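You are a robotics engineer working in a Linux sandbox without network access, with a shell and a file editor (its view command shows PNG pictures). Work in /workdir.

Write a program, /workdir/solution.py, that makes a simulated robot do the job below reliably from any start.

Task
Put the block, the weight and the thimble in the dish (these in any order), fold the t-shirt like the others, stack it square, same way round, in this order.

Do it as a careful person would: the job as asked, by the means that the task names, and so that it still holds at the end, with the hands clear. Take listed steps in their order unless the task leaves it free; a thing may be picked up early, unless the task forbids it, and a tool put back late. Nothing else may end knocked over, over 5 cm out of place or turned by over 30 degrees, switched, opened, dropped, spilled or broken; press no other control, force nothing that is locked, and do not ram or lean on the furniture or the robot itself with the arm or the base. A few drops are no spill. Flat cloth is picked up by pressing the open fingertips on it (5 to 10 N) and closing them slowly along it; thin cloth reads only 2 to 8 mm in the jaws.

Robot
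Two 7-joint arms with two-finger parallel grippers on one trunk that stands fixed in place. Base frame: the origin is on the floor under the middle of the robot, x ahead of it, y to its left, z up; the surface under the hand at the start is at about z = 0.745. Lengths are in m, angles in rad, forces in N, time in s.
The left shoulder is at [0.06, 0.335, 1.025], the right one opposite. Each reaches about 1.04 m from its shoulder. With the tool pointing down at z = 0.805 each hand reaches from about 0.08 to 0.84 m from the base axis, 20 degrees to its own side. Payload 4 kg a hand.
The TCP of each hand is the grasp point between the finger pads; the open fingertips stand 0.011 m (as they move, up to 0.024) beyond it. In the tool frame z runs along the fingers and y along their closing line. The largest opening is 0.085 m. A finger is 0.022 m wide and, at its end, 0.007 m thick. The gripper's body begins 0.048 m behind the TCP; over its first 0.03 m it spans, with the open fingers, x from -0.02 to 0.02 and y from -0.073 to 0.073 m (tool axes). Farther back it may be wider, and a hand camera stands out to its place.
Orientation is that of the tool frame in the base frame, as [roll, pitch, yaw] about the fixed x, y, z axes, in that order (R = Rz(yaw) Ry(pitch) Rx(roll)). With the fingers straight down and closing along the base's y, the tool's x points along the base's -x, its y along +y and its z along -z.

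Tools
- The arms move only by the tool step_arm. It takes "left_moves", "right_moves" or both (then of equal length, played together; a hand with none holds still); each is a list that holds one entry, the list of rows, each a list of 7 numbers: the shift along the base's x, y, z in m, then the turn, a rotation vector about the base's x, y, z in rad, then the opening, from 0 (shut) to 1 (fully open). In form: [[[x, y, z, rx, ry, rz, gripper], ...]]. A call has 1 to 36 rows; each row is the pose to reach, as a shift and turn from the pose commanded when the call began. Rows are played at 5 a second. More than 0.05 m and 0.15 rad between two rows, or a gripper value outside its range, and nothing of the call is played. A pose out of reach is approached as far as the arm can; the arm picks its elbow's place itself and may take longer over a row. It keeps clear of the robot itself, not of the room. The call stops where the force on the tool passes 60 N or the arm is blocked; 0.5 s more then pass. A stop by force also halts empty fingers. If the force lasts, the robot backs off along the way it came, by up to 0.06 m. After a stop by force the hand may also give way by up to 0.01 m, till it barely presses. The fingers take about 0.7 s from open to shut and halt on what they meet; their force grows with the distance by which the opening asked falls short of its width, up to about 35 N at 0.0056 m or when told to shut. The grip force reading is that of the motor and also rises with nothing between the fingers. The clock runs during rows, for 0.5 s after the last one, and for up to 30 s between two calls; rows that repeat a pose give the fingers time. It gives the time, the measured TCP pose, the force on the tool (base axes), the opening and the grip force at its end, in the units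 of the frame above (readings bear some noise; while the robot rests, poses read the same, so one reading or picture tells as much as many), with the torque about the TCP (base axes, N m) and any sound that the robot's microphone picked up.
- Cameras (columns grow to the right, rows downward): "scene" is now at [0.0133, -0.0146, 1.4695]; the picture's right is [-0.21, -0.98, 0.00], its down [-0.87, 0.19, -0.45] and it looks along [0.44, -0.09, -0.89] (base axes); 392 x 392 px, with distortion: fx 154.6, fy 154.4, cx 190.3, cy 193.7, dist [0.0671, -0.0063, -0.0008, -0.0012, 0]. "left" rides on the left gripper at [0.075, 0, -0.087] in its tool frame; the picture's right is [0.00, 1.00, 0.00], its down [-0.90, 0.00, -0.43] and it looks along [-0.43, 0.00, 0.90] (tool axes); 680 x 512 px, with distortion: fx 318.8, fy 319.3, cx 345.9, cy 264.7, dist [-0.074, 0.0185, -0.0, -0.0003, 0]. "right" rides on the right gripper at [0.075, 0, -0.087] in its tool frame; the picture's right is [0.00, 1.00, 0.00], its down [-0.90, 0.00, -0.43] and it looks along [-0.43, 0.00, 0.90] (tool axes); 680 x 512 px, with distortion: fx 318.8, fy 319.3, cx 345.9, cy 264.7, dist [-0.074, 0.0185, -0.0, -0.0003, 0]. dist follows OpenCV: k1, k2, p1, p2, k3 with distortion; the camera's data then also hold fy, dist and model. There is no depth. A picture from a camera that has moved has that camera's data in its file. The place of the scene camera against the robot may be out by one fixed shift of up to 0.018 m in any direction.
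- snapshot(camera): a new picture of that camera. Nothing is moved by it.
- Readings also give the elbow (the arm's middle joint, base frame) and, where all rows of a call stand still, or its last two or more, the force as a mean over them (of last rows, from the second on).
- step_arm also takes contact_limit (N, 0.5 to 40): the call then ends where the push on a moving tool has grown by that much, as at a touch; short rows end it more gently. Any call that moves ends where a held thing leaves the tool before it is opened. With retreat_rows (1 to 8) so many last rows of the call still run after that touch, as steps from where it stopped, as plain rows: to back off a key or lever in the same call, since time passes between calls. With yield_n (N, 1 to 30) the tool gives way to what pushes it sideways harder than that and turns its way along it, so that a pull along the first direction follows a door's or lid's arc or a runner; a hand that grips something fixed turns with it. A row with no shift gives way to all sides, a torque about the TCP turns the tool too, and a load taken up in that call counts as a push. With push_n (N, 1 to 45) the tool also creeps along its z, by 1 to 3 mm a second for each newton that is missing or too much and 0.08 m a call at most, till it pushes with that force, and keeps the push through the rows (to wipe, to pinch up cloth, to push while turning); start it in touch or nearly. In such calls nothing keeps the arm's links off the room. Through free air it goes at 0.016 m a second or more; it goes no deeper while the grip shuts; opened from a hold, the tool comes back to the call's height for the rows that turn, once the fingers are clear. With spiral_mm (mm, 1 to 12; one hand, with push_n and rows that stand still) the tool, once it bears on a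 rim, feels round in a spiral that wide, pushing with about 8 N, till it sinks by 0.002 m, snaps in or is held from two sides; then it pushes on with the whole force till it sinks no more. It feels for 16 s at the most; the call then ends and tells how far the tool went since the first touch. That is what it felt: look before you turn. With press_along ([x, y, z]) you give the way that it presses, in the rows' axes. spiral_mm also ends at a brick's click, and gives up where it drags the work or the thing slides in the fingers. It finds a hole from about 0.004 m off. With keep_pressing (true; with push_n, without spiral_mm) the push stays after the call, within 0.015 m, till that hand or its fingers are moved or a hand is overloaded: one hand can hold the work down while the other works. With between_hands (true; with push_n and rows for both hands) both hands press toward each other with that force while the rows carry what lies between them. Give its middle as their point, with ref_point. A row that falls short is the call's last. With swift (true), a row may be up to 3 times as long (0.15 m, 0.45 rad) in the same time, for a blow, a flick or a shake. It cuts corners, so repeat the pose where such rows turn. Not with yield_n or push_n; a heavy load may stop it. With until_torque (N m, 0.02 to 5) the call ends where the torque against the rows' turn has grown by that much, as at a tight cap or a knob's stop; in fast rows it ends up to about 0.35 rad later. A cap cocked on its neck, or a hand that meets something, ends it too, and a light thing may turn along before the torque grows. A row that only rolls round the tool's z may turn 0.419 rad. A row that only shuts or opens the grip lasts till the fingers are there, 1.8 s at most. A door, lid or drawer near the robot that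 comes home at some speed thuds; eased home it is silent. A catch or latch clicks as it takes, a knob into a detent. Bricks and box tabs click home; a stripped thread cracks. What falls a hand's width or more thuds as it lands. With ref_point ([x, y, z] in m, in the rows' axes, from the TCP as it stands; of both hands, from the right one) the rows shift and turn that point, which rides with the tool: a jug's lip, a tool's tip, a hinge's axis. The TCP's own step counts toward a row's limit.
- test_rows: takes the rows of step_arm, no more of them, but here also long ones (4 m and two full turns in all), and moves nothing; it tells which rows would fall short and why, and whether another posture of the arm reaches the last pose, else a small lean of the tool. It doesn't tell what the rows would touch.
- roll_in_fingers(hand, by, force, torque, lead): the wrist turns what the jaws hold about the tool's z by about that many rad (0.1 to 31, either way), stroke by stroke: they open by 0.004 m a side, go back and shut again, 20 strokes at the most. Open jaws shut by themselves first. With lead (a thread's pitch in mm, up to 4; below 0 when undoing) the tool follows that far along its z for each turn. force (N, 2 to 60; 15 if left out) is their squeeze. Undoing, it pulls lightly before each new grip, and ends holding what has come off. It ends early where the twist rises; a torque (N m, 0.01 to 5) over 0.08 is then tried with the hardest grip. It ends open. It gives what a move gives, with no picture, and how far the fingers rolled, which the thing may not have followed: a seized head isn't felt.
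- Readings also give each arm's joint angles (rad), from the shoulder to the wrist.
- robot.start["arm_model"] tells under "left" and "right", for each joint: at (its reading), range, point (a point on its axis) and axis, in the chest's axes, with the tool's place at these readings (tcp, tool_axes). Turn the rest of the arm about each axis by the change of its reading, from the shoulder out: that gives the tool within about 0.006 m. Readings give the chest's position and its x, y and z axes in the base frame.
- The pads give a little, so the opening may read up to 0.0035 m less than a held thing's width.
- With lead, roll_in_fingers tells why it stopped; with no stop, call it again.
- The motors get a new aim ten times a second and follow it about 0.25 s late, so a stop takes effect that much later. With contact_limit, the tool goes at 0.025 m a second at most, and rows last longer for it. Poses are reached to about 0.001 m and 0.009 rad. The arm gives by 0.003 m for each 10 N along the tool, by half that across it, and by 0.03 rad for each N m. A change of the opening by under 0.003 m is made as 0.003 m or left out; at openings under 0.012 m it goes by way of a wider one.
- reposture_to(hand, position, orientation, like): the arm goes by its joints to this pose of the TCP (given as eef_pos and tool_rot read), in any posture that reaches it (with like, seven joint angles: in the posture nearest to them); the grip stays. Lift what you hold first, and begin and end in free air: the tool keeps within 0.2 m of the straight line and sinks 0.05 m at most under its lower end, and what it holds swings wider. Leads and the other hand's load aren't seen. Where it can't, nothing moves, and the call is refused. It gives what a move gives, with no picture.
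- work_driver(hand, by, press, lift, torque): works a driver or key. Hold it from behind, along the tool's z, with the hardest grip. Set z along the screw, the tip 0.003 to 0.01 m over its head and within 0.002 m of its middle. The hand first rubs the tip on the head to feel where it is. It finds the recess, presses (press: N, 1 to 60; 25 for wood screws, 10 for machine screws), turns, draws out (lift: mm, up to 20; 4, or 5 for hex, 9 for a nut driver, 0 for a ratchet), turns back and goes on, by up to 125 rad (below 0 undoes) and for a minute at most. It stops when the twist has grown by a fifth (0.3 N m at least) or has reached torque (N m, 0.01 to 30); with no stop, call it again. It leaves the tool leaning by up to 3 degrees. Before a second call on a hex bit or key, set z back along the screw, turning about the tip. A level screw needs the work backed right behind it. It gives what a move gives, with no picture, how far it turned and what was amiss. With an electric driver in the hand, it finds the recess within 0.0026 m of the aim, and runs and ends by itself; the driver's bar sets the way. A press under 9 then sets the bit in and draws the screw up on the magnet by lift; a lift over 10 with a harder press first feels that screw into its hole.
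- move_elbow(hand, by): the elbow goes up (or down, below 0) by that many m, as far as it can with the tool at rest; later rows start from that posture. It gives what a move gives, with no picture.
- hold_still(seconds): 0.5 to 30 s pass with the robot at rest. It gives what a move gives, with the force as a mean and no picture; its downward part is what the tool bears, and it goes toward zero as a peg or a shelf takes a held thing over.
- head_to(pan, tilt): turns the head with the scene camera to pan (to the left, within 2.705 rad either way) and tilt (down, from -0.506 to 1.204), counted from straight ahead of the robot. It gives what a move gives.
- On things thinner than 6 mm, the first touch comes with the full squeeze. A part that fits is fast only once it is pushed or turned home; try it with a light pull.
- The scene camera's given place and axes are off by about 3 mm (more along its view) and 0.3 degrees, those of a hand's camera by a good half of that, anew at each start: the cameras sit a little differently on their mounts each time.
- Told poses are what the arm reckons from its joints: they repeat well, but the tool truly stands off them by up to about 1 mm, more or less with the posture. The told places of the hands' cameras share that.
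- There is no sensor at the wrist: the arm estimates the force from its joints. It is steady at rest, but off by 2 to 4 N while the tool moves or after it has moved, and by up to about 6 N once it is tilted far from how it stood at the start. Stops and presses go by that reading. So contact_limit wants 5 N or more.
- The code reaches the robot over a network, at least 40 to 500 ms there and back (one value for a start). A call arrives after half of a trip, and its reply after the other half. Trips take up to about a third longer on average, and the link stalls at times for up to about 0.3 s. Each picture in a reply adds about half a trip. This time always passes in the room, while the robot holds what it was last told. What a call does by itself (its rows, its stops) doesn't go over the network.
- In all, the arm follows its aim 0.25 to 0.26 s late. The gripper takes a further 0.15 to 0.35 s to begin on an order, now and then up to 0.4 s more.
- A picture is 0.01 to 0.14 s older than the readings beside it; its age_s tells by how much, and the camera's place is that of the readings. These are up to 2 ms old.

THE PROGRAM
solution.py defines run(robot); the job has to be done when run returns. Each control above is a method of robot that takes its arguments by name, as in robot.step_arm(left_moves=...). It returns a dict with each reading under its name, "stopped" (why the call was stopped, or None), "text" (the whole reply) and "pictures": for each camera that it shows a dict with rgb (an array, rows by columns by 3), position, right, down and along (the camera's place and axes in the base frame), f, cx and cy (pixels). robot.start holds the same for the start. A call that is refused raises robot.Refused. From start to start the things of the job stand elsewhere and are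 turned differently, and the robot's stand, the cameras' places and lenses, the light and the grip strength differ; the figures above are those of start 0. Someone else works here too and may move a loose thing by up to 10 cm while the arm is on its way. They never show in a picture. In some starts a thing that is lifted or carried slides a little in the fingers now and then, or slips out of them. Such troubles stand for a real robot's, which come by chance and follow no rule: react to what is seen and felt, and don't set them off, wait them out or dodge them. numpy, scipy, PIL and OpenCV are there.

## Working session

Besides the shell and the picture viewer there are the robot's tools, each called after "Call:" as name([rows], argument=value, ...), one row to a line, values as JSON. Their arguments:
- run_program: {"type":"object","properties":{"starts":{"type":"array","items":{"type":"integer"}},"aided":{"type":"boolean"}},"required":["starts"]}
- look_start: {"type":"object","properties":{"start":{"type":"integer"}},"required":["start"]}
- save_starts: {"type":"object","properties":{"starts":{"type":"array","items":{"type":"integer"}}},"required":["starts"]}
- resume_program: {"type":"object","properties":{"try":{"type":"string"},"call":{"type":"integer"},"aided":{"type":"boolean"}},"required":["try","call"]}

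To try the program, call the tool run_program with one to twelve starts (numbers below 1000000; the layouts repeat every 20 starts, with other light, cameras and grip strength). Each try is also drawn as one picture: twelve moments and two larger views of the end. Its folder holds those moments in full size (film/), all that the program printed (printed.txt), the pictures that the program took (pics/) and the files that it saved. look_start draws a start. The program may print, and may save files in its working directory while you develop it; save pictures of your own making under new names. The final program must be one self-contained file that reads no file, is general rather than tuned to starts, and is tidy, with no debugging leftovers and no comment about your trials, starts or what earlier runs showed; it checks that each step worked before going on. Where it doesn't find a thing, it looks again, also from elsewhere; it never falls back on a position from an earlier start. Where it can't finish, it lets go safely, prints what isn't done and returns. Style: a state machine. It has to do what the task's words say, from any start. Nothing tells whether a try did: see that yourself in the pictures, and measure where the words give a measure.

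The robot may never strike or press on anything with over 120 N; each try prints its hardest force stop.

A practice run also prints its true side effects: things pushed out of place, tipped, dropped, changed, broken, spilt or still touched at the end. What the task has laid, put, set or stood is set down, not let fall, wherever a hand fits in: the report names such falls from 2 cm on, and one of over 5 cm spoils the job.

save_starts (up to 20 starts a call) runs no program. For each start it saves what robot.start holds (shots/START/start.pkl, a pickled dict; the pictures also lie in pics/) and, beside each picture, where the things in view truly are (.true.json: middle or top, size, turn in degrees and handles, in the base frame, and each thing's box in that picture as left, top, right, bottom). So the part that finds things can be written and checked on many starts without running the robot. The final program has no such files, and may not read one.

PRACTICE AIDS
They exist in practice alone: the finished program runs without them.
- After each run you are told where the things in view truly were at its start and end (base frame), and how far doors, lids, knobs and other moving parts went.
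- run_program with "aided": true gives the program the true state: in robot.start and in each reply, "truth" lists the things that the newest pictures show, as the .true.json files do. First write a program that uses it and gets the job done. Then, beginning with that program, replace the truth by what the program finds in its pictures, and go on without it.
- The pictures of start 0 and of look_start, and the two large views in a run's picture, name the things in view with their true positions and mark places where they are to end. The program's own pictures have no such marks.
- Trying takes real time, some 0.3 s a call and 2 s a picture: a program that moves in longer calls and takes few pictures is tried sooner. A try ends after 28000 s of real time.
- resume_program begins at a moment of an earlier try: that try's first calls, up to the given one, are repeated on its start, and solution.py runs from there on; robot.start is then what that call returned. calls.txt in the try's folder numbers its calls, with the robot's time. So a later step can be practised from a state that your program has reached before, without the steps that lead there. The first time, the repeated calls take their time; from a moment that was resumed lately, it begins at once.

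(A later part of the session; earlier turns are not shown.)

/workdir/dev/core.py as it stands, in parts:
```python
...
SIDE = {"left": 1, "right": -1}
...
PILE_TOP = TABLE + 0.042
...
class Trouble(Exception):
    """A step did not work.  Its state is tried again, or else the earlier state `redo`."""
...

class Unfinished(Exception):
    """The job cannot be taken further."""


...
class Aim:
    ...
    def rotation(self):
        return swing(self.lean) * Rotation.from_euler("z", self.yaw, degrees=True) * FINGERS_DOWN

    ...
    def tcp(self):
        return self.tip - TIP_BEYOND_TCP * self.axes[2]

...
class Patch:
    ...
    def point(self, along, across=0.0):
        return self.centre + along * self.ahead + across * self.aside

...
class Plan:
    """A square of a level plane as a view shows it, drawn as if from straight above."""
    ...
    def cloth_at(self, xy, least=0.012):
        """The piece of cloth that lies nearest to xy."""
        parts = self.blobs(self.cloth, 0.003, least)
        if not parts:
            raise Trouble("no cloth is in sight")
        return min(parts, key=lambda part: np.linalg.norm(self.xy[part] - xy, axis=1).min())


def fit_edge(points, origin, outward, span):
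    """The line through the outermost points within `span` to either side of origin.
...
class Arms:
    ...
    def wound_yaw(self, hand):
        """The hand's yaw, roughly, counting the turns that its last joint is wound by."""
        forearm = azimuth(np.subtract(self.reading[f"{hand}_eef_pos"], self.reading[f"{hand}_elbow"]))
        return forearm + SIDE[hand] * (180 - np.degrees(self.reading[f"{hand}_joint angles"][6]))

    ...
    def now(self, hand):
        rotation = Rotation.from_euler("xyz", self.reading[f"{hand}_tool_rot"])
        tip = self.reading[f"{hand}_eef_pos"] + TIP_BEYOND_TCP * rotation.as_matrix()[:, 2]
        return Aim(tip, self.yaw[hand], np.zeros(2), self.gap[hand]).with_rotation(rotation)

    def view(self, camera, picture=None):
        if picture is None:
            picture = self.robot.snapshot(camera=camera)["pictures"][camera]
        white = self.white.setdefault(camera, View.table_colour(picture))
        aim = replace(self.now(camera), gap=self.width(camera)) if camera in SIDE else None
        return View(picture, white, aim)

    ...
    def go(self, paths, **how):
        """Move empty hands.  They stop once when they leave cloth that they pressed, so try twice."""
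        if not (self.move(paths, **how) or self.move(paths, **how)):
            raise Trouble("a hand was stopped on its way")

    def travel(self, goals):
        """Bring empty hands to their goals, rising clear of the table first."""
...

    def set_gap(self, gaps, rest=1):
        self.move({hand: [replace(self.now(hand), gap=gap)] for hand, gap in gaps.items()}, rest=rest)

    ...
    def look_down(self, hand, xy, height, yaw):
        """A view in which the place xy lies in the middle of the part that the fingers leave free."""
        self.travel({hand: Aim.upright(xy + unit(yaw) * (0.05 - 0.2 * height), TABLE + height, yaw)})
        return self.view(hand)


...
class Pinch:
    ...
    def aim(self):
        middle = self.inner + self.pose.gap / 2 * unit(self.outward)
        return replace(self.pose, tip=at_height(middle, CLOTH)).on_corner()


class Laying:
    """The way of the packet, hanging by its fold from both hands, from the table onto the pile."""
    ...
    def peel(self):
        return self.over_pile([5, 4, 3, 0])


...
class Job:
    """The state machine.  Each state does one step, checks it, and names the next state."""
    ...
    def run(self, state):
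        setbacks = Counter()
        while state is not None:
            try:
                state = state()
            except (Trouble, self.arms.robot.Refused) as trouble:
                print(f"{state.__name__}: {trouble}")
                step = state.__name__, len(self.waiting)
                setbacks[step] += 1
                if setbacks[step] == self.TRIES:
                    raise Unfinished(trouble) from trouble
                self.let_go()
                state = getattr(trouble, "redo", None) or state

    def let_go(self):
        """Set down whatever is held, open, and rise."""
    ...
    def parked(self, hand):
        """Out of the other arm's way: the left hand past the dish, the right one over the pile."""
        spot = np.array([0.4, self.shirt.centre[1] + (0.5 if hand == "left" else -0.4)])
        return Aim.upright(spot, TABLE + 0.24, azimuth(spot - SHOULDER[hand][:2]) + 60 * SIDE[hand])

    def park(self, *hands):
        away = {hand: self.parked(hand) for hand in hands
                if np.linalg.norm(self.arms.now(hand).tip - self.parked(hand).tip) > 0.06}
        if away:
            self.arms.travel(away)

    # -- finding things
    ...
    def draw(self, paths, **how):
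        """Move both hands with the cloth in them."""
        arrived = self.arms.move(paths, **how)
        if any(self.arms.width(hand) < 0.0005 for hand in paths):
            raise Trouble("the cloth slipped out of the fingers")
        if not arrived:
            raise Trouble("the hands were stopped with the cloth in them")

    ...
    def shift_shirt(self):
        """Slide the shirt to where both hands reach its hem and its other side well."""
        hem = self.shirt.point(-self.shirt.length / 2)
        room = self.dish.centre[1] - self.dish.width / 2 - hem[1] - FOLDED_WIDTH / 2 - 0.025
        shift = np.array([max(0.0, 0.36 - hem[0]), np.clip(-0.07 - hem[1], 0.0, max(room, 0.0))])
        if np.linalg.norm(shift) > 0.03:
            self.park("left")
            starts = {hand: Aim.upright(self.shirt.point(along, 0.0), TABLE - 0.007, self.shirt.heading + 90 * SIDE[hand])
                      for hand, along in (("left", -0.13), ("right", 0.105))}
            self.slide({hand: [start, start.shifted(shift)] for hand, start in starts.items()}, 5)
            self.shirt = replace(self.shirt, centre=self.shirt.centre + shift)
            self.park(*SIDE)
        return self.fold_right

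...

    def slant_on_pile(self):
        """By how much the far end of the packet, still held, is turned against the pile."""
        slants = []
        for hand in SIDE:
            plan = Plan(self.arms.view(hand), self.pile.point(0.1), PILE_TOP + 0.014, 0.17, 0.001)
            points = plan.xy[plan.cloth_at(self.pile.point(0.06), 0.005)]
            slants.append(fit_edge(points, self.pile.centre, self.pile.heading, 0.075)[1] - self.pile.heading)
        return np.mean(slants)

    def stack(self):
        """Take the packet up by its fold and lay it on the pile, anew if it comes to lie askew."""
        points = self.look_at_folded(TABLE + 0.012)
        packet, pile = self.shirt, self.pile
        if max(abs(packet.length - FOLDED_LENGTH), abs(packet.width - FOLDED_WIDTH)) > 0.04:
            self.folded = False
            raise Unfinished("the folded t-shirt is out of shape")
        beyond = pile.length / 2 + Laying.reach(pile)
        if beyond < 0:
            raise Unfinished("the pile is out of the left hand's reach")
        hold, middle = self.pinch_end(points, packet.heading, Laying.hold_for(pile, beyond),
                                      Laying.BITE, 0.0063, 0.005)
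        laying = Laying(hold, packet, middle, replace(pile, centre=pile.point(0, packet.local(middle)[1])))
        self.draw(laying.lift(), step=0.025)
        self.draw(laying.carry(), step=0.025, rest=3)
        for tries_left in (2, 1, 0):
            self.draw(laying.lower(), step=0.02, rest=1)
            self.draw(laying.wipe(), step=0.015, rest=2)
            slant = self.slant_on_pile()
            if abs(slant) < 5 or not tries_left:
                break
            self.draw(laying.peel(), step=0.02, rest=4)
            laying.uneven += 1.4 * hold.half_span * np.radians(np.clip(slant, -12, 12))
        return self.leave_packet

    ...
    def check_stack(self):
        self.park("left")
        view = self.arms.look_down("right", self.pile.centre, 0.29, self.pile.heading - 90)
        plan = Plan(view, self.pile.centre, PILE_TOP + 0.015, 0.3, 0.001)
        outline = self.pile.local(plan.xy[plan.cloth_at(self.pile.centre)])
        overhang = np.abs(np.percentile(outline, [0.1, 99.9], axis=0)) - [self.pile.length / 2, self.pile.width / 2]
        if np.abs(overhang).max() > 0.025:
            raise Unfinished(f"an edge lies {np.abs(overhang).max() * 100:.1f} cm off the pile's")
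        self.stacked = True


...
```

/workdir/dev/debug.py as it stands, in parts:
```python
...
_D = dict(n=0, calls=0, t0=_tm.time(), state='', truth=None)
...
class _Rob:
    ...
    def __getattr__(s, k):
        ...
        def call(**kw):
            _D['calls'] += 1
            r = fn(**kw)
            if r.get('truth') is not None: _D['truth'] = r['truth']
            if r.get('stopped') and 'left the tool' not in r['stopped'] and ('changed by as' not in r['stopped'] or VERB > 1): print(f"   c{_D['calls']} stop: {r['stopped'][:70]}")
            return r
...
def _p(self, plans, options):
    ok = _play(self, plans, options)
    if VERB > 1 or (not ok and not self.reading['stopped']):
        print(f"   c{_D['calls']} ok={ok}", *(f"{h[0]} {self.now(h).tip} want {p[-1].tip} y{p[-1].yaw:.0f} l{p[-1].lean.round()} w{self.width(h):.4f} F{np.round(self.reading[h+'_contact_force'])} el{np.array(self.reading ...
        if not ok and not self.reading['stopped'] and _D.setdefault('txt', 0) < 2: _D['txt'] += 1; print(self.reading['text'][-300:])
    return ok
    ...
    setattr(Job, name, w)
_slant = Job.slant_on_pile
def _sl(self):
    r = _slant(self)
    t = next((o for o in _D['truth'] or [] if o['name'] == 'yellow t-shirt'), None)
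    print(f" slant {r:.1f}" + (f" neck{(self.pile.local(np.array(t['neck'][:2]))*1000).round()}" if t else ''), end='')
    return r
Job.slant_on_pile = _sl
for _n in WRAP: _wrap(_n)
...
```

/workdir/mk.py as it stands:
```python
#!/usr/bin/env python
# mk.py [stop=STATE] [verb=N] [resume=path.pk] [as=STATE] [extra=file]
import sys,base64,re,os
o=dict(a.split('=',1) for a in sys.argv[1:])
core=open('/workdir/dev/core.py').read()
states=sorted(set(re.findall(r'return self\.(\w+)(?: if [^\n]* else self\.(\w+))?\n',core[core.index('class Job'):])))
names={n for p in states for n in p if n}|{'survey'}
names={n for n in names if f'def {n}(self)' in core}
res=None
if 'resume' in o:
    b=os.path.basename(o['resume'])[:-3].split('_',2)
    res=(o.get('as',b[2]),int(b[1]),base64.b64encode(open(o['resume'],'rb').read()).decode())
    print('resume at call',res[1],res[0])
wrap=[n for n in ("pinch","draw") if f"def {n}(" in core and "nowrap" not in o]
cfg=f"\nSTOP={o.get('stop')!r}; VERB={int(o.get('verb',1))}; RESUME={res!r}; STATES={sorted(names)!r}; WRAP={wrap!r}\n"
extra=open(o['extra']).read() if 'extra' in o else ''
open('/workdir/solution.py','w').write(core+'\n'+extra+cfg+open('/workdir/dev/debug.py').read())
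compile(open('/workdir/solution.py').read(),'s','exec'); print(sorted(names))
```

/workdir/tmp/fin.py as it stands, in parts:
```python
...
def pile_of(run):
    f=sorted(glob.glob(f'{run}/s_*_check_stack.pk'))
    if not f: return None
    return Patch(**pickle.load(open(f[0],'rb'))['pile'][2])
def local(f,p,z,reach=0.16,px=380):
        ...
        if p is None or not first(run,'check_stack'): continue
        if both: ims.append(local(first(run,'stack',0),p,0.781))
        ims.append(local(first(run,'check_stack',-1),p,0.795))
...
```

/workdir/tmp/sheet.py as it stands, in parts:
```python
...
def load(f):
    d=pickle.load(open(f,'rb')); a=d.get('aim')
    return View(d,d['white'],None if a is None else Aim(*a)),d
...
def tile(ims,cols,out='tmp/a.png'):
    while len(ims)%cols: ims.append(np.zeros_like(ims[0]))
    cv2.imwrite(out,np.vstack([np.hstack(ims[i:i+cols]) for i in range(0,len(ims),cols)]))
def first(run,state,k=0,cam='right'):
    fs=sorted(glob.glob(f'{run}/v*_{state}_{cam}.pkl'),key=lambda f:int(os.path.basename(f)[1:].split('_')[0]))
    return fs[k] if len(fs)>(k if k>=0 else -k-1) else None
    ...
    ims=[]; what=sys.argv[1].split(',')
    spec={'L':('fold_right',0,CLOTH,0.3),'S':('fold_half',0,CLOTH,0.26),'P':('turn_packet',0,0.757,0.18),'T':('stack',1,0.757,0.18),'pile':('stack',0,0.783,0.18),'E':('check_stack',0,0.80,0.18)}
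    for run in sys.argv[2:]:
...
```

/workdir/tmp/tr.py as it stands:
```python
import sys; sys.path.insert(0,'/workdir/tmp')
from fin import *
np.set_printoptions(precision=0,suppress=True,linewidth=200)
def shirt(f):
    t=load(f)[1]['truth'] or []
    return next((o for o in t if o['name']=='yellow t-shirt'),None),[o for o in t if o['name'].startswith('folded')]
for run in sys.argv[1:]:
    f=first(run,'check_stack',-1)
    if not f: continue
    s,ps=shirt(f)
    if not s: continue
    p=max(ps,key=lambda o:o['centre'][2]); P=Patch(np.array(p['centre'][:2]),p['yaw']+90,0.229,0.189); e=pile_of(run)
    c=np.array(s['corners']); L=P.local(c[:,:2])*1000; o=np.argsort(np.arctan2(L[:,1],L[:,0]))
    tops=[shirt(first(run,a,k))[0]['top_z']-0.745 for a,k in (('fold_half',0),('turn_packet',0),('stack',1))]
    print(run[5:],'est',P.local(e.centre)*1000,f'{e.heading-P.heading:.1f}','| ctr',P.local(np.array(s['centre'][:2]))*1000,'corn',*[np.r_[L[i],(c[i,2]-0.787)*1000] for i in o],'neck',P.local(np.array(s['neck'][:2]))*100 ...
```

```bash
cd /workdir; sed -i "s/'pile':('stack',0,0.783,0.18)/'pile':('ease_pile',-1,0.783,0.18)/; s/'T':('stack',1,/'T':('stack',0,/" tmp/sheet.py; sed -i "s/first(run,'stack',0),p,0.781/first(run,'ease_pile',-1),p,0.781/" tmp/fin.py; sed -i "s/('stack',1))/('stack',0))/" tmp/tr.py; python tmp/fin.py e runs/033_start{14,3,2,17,6,16,19,5}; python tmp/tr.py runs/033_start{14,3,2,17,6,16,19,5}; cp tmp/a.png tmp/b.png
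cat > tmp/sl.py <<'E'
import sys; sys.path.insert(0,'/workdir/tmp')
from fin import *
ims=[]
for run in sys.argv[1:]:
    p=pile_of(run)
    for k in (1,2,3):
        for cam,o in (('left',0),('right',1)):
            f=first(run,'stack',k+o,cam)
            if f and k<3: ims.append(local(f,p,0.80,0.2,380))
tile(ims,4)
E
python tmp/sl.py runs/033_start{6,16,19}
```

```text
033_start14 est [-2.  2.] -0.8 | ctr [-5.  1.] corn [-106.  -81.   13.] [  85. -110.   -6.] [ 87. 107.   7.] [-98.  80.  18.] neck [105. -17.] tops [38. 38. 34.] 35 0.28
033_start3 est [1. 2.] 0.3 | ctr [-3.  0.] corn [-105.  -76.   24.] [  83. -110.    7.] [100.  91.  18.] [-98.  79.  13.] neck [108.  -7.] tops [47. 42. 39.] 33 0.27
033_start2 est [-4.  5.] 0.8 | ctr [-7. -0.] corn [-105.  -77.   23.] [  86. -108.    0.] [95. 95.  7.] [-103.   82.   19.] neck [105.   1.] tops [37. 38. 34.] 34 0.27
033_start17 est [-2.  1.] -0.5 | ctr [-9. -3.] corn [-118.  -74.   16.] [  88. -105.    5.] [105.  85.   3.] [-94.  83.  19.] neck [111.  -6.] tops [34. 36. 35.] 33 0.28
033_start6 est [-1.  1.] 0.2 | ctr [-3. -8.] corn [-111.  -80.   22.] [  90. -107.   16.] [111.  70.  16.] [-83.  85.  16.] neck [109. -19.] tops [42. 40. 35.] 33 0.27
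033_start16 est [-3.  3.] -0.3 | ctr [ 0. -2.] corn [-106.  -76.   27.] [  97. -104.   20.] [104.  85.  17.] [-95.  80.  14.] neck [111. -14.] tops [41. 40. 38.] 35 0.27
033_start19 est [-1.  2.] 0.3 | ctr [ 3. -2.] corn [-94. -83.  16.] [106. -95.  16.] [100.  92.   4.] [-89.  77.  13.] neck [115. -16.] tops [44. 41. 39.] 32 0.27
033_start5 est [-1.  2.] -0.4 | ctr [-0.  1.] corn [-102.  -73.   15.] [  75. -108.    0.] [101. 100.  11.] [-91.  82.  21.] neck [113.   1.] tops [41. 43. 42.] 35 0.27
```

View /workdir/tmp/b.png

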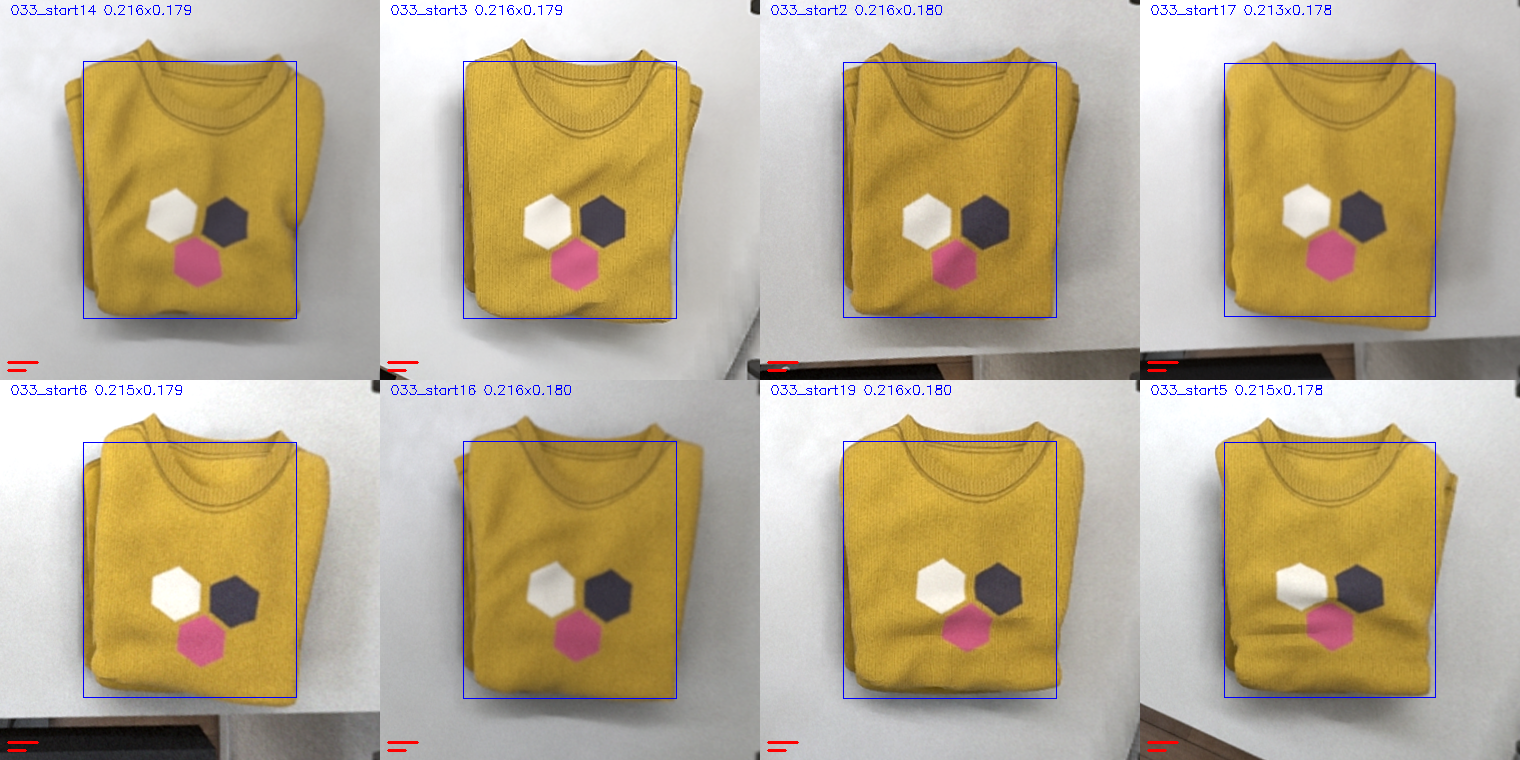

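View /workdir/tmp/a.png

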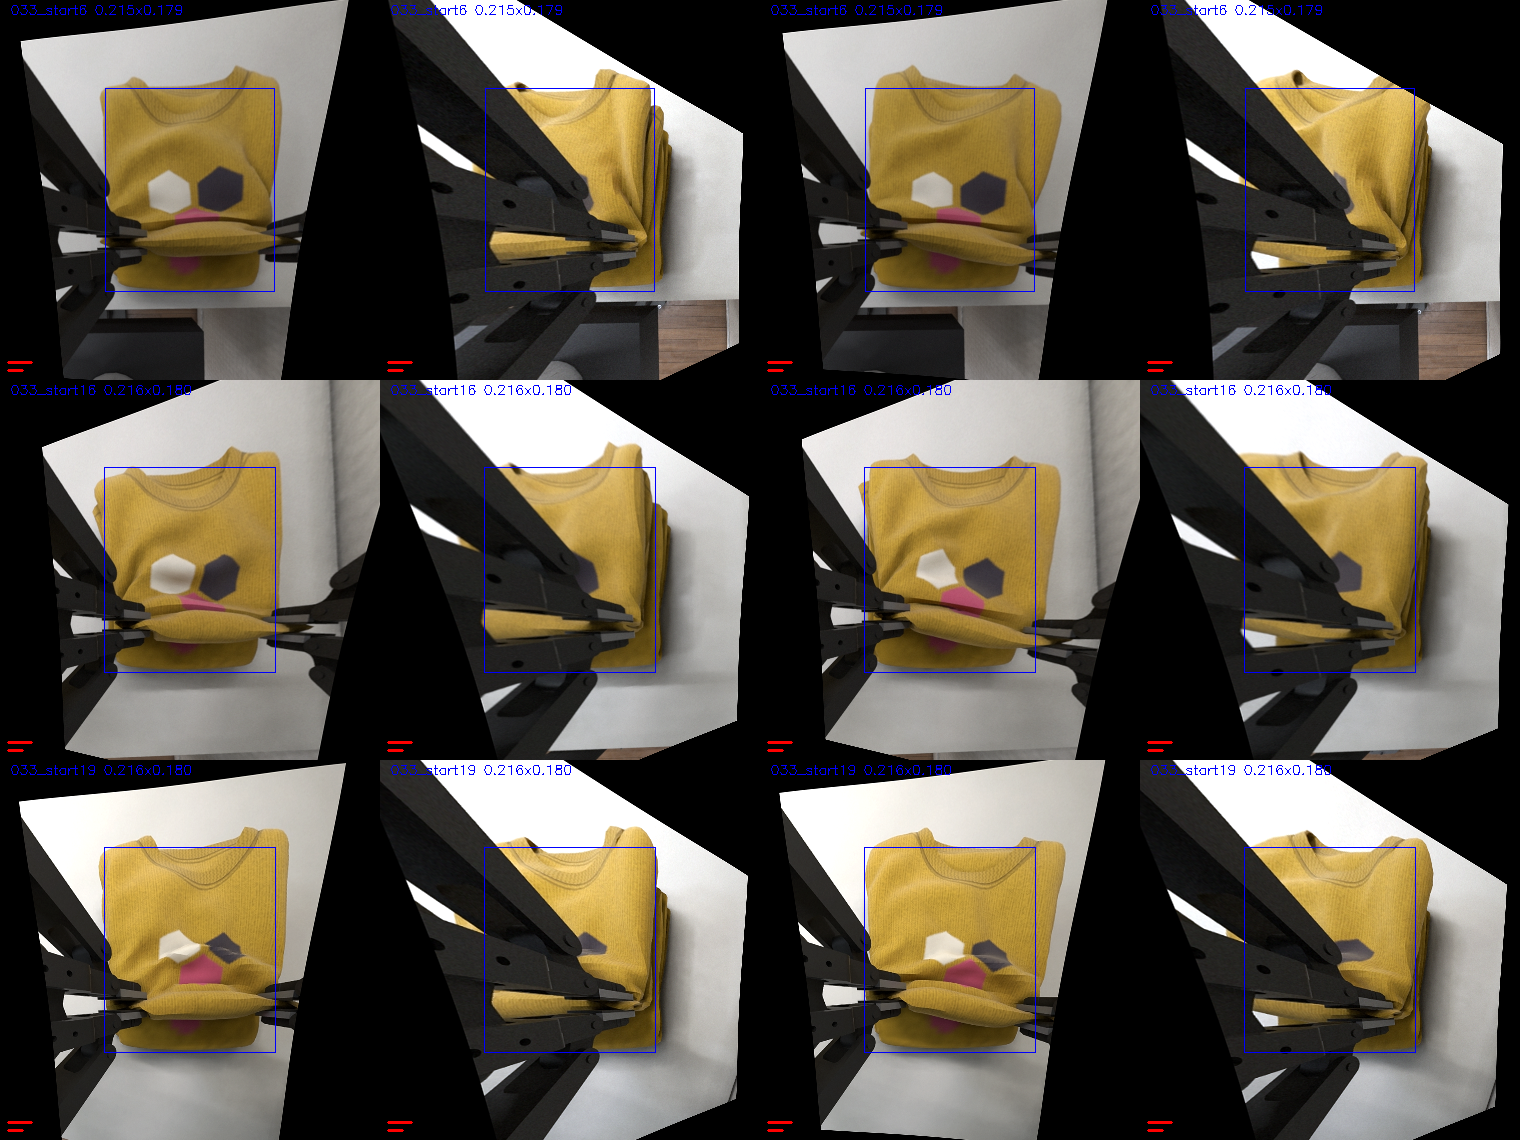

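```bash
cd /workdir; python tmp/tr.py runs/027_start* 2>&1 | cut -c1-200; python tmp/sheet.py S,T runs/033_start{14,3,2,17,6,16,19,5}; sed -n 30,40p tmp/sheet.py; python - <<'E'
import pickle
d=pickle.load(open('runs/033_start6/v33_check_stack_right.pkl','rb'))
for o in d['truth']:
    if 'shirt' in o['name']: print(o)
E
```

```text
027_start16 est [-4.  2.] -0.4 | ctr [-7.  8.] corn [-99. -82.  26.] [ 87. -92.   7.] [ 95. 102.  16.] [-105.   81.   20.] neck [107.  13.] tops [25. 38. 38.] 32 0.27
027_start17 est [-2.  1.] -0.6 | ctr [-8.  4.] corn [-109.  -73.   22.] [ 97. -90.  21.] [101.  88.   8.] [-107.   81.   25.] neck [108.   8.] tops [40. 46. 44.] 33 0.27
027_start18 est [-3.  4.] 0.4 | ctr [-13.   1.] corn [-111.  -79.   16.] [ 95. -83.  14.] [93. 89.  8.] [-104.   82.   21.] neck [103.   8.] tops [29. 37. 34.] 35 0.26
027_start19 est [-1.  2.] 0.2 | ctr [-3. -0.] corn [-102.  -76.   20.] [107. -85.  18.] [108.  86.   5.] [-107.   76.   18.] neck [112.   5.] tops [44. 38. 36.] 35 0.27
027_start2 est [-3.  5.] 0.8 | ctr [-18.   9.] corn [-100.  -85.   13.] [ 91. -75.   8.] [92. 92. -2.] [-121.   77.   18.] neck [92. 36.] tops [30. 33. 32.] 34 0.26
027_start4 est [-1.  3.] -0.1 | ctr [-14.   2.] corn [-111.  -80.   21.] [ 82. -95.  10.] [76. 98.  8.] [-106.   82.   20.] neck [96. -7.] tops [37. 35. 34.] 35 0.26
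027_start5 est [-1.  1.] -0.4 | ctr [-7. -2.] corn [-104.  -74.   25.] [ 98. -95.  15.] [101.  86.  11.] [-100.   81.   28.] neck [106.  -5.] tops [33. 35. 33.] 35 0.27
027_start7 est [-1.  5.] -0.2 | ctr [-4.  1.] corn [-101.  -87.   22.] [ 95. -97.   3.] [97. 96. 11.] [-102.   83.   14.] neck [106.   4.] tops [35. 39. 35.] 29 0.28
027_start8 est [1. 0.] 0.1 | ctr [-3.  2.] corn [-92. -82.  16.] [107. -84.  19.] [ 91. 104.  12.] [-104.   75.   16.] neck [109.  15.] tops [38. 43. 43.] 33 0.27
        for w in what:
            s,k,z,r=spec[w]; f=first(run,s,k)
            ims.append(top(f,None,z,r,380) if f else np.zeros((380,380,3),np.uint8))
    tile(ims,len(what) if len(what)>2 else 4)
{'name': 'yellow t-shirt', 'centre': [0.337, -0.438, 0.8], 'corners': [[0.228, -0.508, 0.809], [0.428, -0.539, 0.803], [0.452, -0.362, 0.803], [0.258, -0.344, 0.803]], 'top_z': 0.82, 'own_corners': [[0.45, -0.402, 0.794], [0.43, -0.489, 0.799], [0.388, -0.388, 0.801], [0.376, -0.465, 0.801]], 'lies_open': 0.27, 'neck': [0.449, -0.451, 0.79]}
{'name': 'folded yellow t-shirt', 'centre': [0.34, -0.43, 0.776], 'size': [0.189, 0.229, 0.021], 'yaw': -91.0, 'tilt': 0, 'foot_top_z': [0.766, 0.787]}
{'name': 'folded yellow t-shirt', 'centre': [0.35, -0.428, 0.755], 'size': [0.189, 0.229, 0.021], 'yaw': -94.0, 'tilt': 0, 'foot_top_z': [0.743, 0.767]}
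```

View /workdir/tmp/a.png

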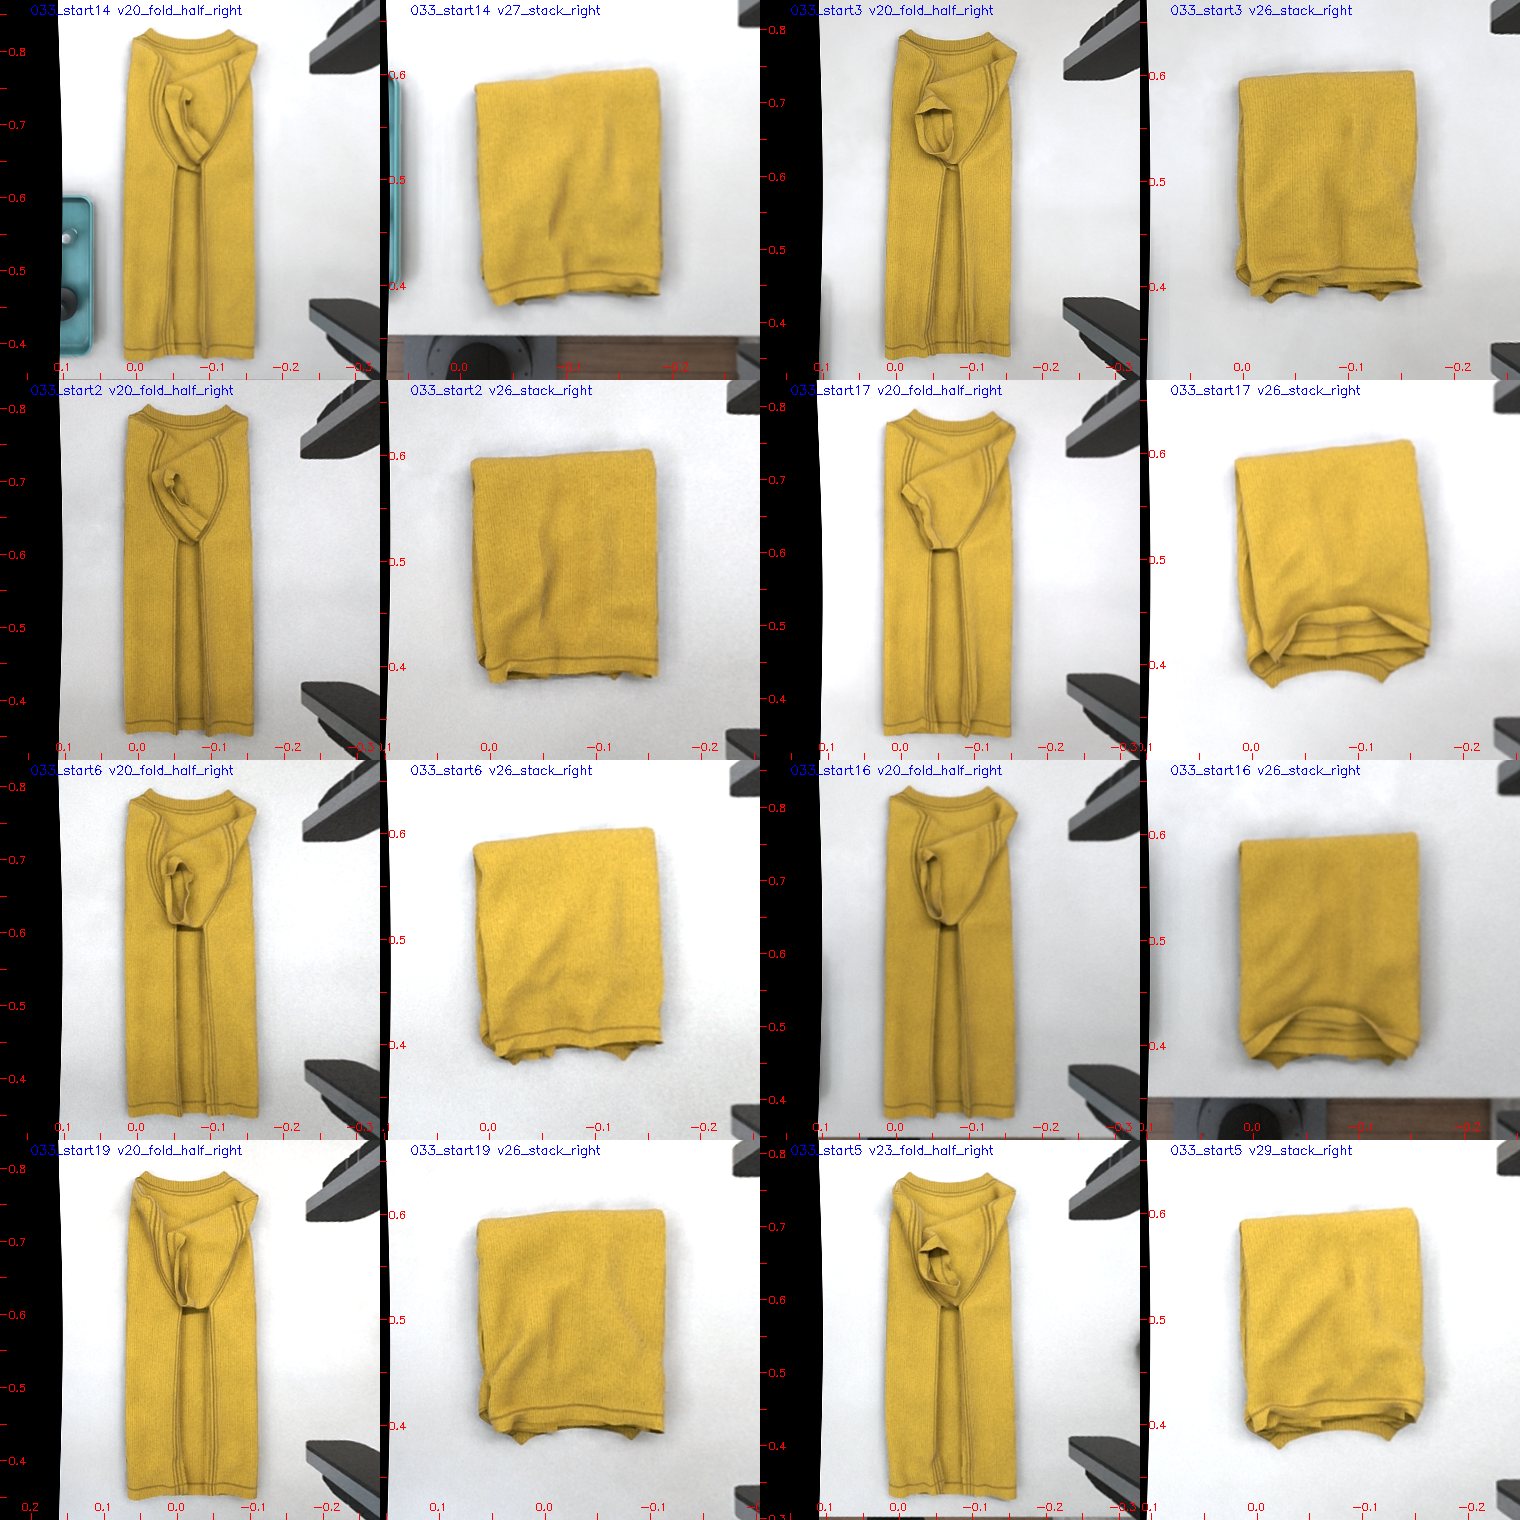

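```bash
cd /workdir; cat > tmp/sl2.py <<'E'
import sys; sys.path.insert(0,'/workdir/tmp')
from fin import *
np.set_printoptions(precision=0,suppress=True,linewidth=200)
for run in sys.argv[1:]:
    p=pile_of(run)
    for k in (1,2,3):
        f=first(run,'stack',k,'left')
        if not f: continue
        v,d=load(f); s=next((o for o in d['truth'] if o['name']=='yellow t-shirt'),None)
        plan=Plan(v,p.point(0.08),PILE_TOP+0.014,0.17,0.001)
        L=p.local(plan.xy[plan.cloth_at(p.point(0.06),0.005)]); far=L[L[:,0]>0.04]
        lo,hi=np.percentile(far[:,1],[0.5,99.5])
        c=p.local(np.array(s['corners'])[:,:2]); c=c[c[:,0]>0]; c=np.sort(c[:,1])
        print(run[9:],k,'seen',np.array([lo,hi])*1000,'mid %.0f'%((lo+hi)*500),'true',c*1000,'mid %.0f'%(c.mean()*1000),'neck',p.local(np.array(s['neck'][:2]))*1000)
E
python tmp/sl2.py runs/033_start{10,14,3,2,17,6,16,19,5}
```

```text
start10 1 seen [-105.   82.] mid -12 true [-96.  96.] mid -0 neck [115.   5.]
start10 2 seen [-112.   82.] mid -15 true [-108.   92.] mid -8 neck [115.  -9.]
start14 1 seen [-102.   78.] mid -12 true [-100.   86.] mid -7 neck [110.  -5.]
start14 2 seen [-108.   75.] mid -17 true [-111.   95.] mid -8 neck [105. -26.]
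start14 3 seen [-107.   77.] mid -15 true [-111.  106.] mid -2 neck [109. -16.]
start3 1 seen [-88.  86.] mid -1 true [-82.  88.] mid 3 neck [110.  -1.]
start3 2 seen [-101.   83.] mid -9 true [-113.   83.] mid -15 neck [110. -16.]
start2 1 seen [-89.  89.] mid -0 true [-96.  97.] mid 1 neck [109.   9.]
start2 2 seen [-101.   82.] mid -10 true [-114.   89.] mid -13 neck [109.  -5.]
start17 1 seen [-92.  86.] mid -3 true [-93.  86.] mid -3 neck [112.   7.]
start17 2 seen [-99.  83.] mid -8 true [-105.   85.] mid -10 neck [113.  -6.]
start6 1 seen [-93.  90.] mid -1 true [-86.  87.] mid 0 neck [113.   6.]
start6 2 seen [-113.   81.] mid -16 true [-103.   76.] mid -14 neck [114. -14.]
start16 1 seen [-94.  87.] mid -3 true [-81.  97.] mid 8 neck [110.   9.]
start16 2 seen [-113.   83.] mid -15 true [-107.   84.] mid -12 neck [114. -16.]
start19 1 seen [-101.   92.] mid -4 true [-87.  94.] mid 3 neck [115.  -6.]
start19 2 seen [-117.   86.] mid -15 true [-107.   83.] mid -12 neck [114. -27.]
start19 3 seen [-111.   88.] mid -12 true [-99.  90.] mid -4 neck [116. -19.]
start5 1 seen [-95.  89.] mid -3 true [-70.  88.] mid 9 neck [113.   8.]
start5 2 seen [-110.   82.] mid -14 true [-93.  76.] mid -8 neck [113. -13.]
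start5 3 seen [-99.  94.] mid -3 true [-109.   99.] mid -5 neck [114.   1.]
```

View /workdir/runs/033_start7/film.png

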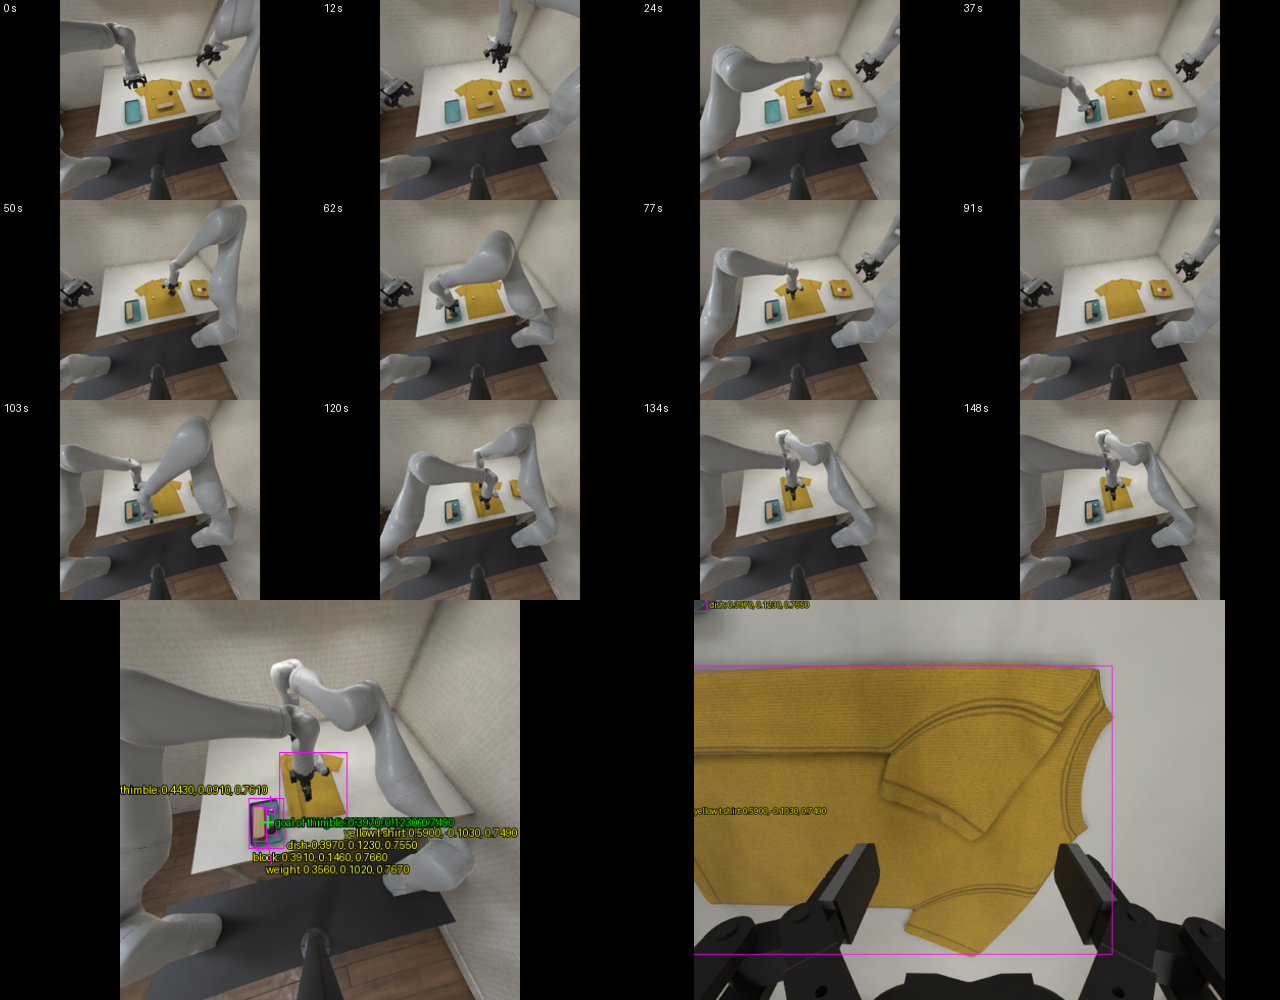

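```bash
cd /workdir; python - <<'E'
p='dev/core.py'; s=open(p).read()
def rep(a,b):
    global s
    assert s.count(a)==1,(s.count(a),a); s=s.replace(a,b)
rep('''            self.park(*SIDE)
        return self.fold_right''','''            self.park("right")           # its forearm stands over the left wrist
        return self.fold_right''')
rep('''    def park(self, *hands):
        away = {hand: self.parked(hand) for hand in hands
                if np.linalg.norm(self.arms.now(hand).tip - self.parked(hand).tip) > 0.06}
        if away:
            self.arms.travel(away)
''','''    def park(self, hand):
        if np.linalg.norm(self.arms.now(hand).tip - self.parked(hand).tip) > 0.06:
            self.arms.travel({hand: self.parked(hand)})

    def untangle(self):
        """Part the arms, one at a time, and unwind one that is at the end of a joint."""
        for unwind in (False, True):
            for hand in ("right", "left"):
                try:
                    self.park(hand)
                except Stuck:
                    if unwind:
                        with suppress(self.arms.robot.Refused):
                            self.arms.reposture(hand, self.parked(hand))
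''')
rep('''class Unfinished(Exception):''','''class Stuck(Trouble):
    """An empty hand did not get to where it was sent."""


class Unfinished(Exception):''')
rep('''raise Trouble("a hand was stopped on its way")''','''raise Stuck("a hand was stopped on its way")''')
rep('''                self.let_go()
                state = getattr''','''                self.let_go()
                if isinstance(trouble, Stuck) and self.shirt:
                    self.untangle()
                state = getattr''')
rep('''    def set_gap(self, gaps, rest=1):''','''    def reposture(self, hand, aim):
        """Go to the aim by the joints, in a posture like that of the start."""
        self.reading = self.robot.reposture_to(
            hand=hand, position=aim.tcp.tolist(), orientation=aim.rotation.as_euler("xyz").tolist(),
            like=list(map(float, self.robot.start[f"{hand}_joint angles"])))
        self.yaw[hand] = self.wound_yaw(hand)

    def set_gap(self, gaps, rest=1):''')
rep('''    def slant_on_pile(self):
        """By how much the far end of the packet, still held, is turned against the pile."""
        slants = []
        for hand in SIDE:
            plan = Plan(self.arms.view(hand), self.pile.point(0.1), PILE_TOP + 0.014, 0.17, 0.001)
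            points = plan.xy[plan.cloth_at(self.pile.point(0.06), 0.005)]
            slants.append(fit_edge(points, self.pile.centre, self.pile.heading, 0.075)[1] - self.pile.heading)
        return np.mean(slants)
''','''    def stray_on_pile(self):
        """How much farther the collar end of the packet, still held, stands out on the pile's left than on its right."""
        plan = Plan(self.arms.view("left"), self.pile.point(0.08), PILE_TOP + 0.018, 0.17, 0.001)
        along, across = self.pile.local(plan.xy[plan.cloth_at(self.pile.point(0.06), 0.005)]).T
        return np.percentile(across[along > 0.04], [0.5, 99.5]).sum()
''')
rep('''            slant = self.slant_on_pile()
            if abs(slant) < 5 or not tries_left:
                break
            self.draw(laying.peel(), step=0.02, rest=4)
            laying.uneven += 1.4 * hold.half_span * np.radians(np.clip(slant, -12, 12))
''','''            stray = self.stray_on_pile()
            if abs(stray) < 0.022 or not tries_left:
                break
            self.draw(laying.peel(), step=0.02, rest=4)
            laying.uneven += 0.6 * np.clip(stray, -0.035, 0.035)
''')
rep('''        view = self.arms.look_down("right", self.pile.centre, 0.29, self.pile.heading - 90)
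''','''        view = self.arms.look_down("right", self.pile.centre, 0.29, self.pile.heading + Laying.HOLD.yaw["right"])
''')
open(p,'w').write(s)
p='dev/debug.py'; s=open(p).read()
rep('''_slant = Job.slant_on_pile''','''_slant = Job.stray_on_pile''')
rep('''Job.slant_on_pile = _sl''','''Job.stray_on_pile = _sl''')
rep('''f" slant {r:.1f}"''','''f" stray {r*1000:.0f}"''')
rep('''            if r.get('truth') is not None''','''            if 'left_eef_pos' in r:
                with open('log.txt', 'a') as _o: print(_D['calls'], _D['state'], *(f"{h[0]} {np.round(r[h+'_eef_pos'],3)} q{np.round(r[h+'_joint angles'],2)} w{r[h+'_grip_width']*1000:.1f} F{np.round(r[h+'_contact_force'])}" for h in SIDE), str(r.get('stopped') or '')[:40], file=_o)
            if r.get('truth') is not None''')
rep('''    if VERB > 1 or (not ok and not self.reading['stopped']):
''','''    if VERB > 1 or (not ok and not self.reading['stopped'] and _D.setdefault('txt', 0) < 2):
''')
rep('''print(self.reading['text'][-300:])''','''print([l[-160:] for l in self.reading['text'].splitlines() if 'row' in l])''')
open(p,'w').write(s)
E
grep -n "park(" dev/core.py; sed -i 's/PILE_TOP+0.014/PILE_TOP+float(os.environ["Z"])/' tmp/sl2.py; for z in 0.018 0.022; do Z=$z python tmp/sl2.py runs/033_start{10,14,3,2,17,6,16,19,5} | awk '{printf "%s ", $0; print ""}' | sed 's/true.*neck/neck/' | tr '\n' ';'; echo; done
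```

```text
777:    def park(self, hand):
786:                    self.park(hand)
818:        self.park("left")
839:        self.park("right")
866:            self.park(OTHER[hand])
935:            self.park(OTHER[hand])
1124:            self.park("left")
1129:            self.park("right")           # its forearm stands over the left wrist
1141:        self.park("left")
1214:        self.park("left")
1288:        self.park("left")
start10 1 seen [-100.   81.] mid -10 neck [115.   5.] ;start10 2 seen [-107.   82.] mid -12 neck [115.  -9.] ;start14 1 seen [-98.  78.] mid -10 neck [110.  -5.] ;start14 2 seen [-103.   75.] mid -14 neck [105. -26.] ;start14 3 seen [-102.   77.] mid -12 neck [109. -16.] ;start3 1 seen [-84.  85.] mid 0 neck [110.  -1.] ;start3 2 seen [-97.  82.] mid -7 neck [110. -16.] ;start2 1 seen [-86.  88.] mid 1 neck [109.   9.] ;start2 2 seen [-98.  81.] mid -8 neck [109.  -5.] ;start17 1 seen [-89.  85.] mid -2 neck [112.   7.] ;start17 2 seen [-95.  82.] mid -7 neck [113.  -6.] ;start6 1 seen [-89.  89.] mid -0 neck [113.   6.] ;start6 2 seen [-109.   80.] mid -15 neck [114. -14.] ;start16 1 seen [-90.  87.] mid -1 neck [110.   9.] ;start16 2 seen [-108.   83.] mid -12 neck [114. -16.] ;start19 1 seen [-97.  90.] mid -3 neck [115.  -6.] ;start19 2 seen [-113.   85.] mid -14 neck [114. -27.] ;start19 3 seen [-107.   87.] mid -10 neck [116. -19.] ;start5 1 seen [-91.  88.] mid -1 neck [113.   8.] ;start5 2 seen [-106.   81.] mid -12 neck [113. -13.] ;start5 3 seen [-95.  93.] mid -1 neck [114.   1.] ;
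start10 1 seen [-96.  82.] mid -7 neck [115.   5.] ;start10 2 seen [-102.   82.] mid -10 neck [115.  -9.] ;start14 1 seen [-93.  78.] mid -8 neck [110.  -5.] ;start14 2 seen [-99.  75.] mid -12 neck [105. -26.] ;start14 3 seen [-97.  77.] mid -10 neck [109. -16.] ;start3 1 seen [-81.  84.] mid 2 neck [110.  -1.] ;start3 2 seen [-93.  81.] mid -6 neck [110. -16.] ;start2 1 seen [-83.  87.] mid 2 neck [109.   9.] ;start2 2 seen [-94.  80.] mid -7 neck [109.  -5.] ;start17 1 seen [-85.  84.] mid -1 neck [112.   7.] ;start17 2 seen [-91.  81.] mid -5 neck [113.  -6.] ;start6 1 seen [-86.  88.] mid 1 neck [113.   6.] ;start6 2 seen [-104.   79.] mid -13 neck [114. -14.] ;start16 1 seen [-85.  87.] mid 1 neck [110.   9.] ;start16 2 seen [-103.   83.] mid -10 neck [114. -16.] ;start19 1 seen [-93.  89.] mid -2 neck [115.  -6.] ;start19 2 seen [-108.   84.] mid -12 neck [114. -27.] ;start19 3 seen [-103.   86.] mid -9 neck [116. -19.] ;start5 1 seen [-88.  87.] mid -0 neck [113.   8.] ;start5 2 seen [-102.   80.] mid -11 neck [113. -13.] ;start5 3 seen [-92.  92.] mid -0 neck [114.   1.] ;
```

```bash
cd /workdir; sed -i 's/PILE_TOP + 0.018, 0.17, 0.001/PILE_TOP + 0.022, 0.17, 0.001/; s/if abs(stray) < 0.022 or/if abs(stray) < 0.02 or/' dev/core.py; cp dev/core.py dev/core_034.py; ./mk.py
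```

```text
['check_dish', 'check_stack', 'clear_thing', 'ease_pile', 'fold_half', 'fold_left', 'fold_right', 'leave_packet', 'seek_dish', 'shift_shirt', 'stack', 'survey', 'turn_packet']
```

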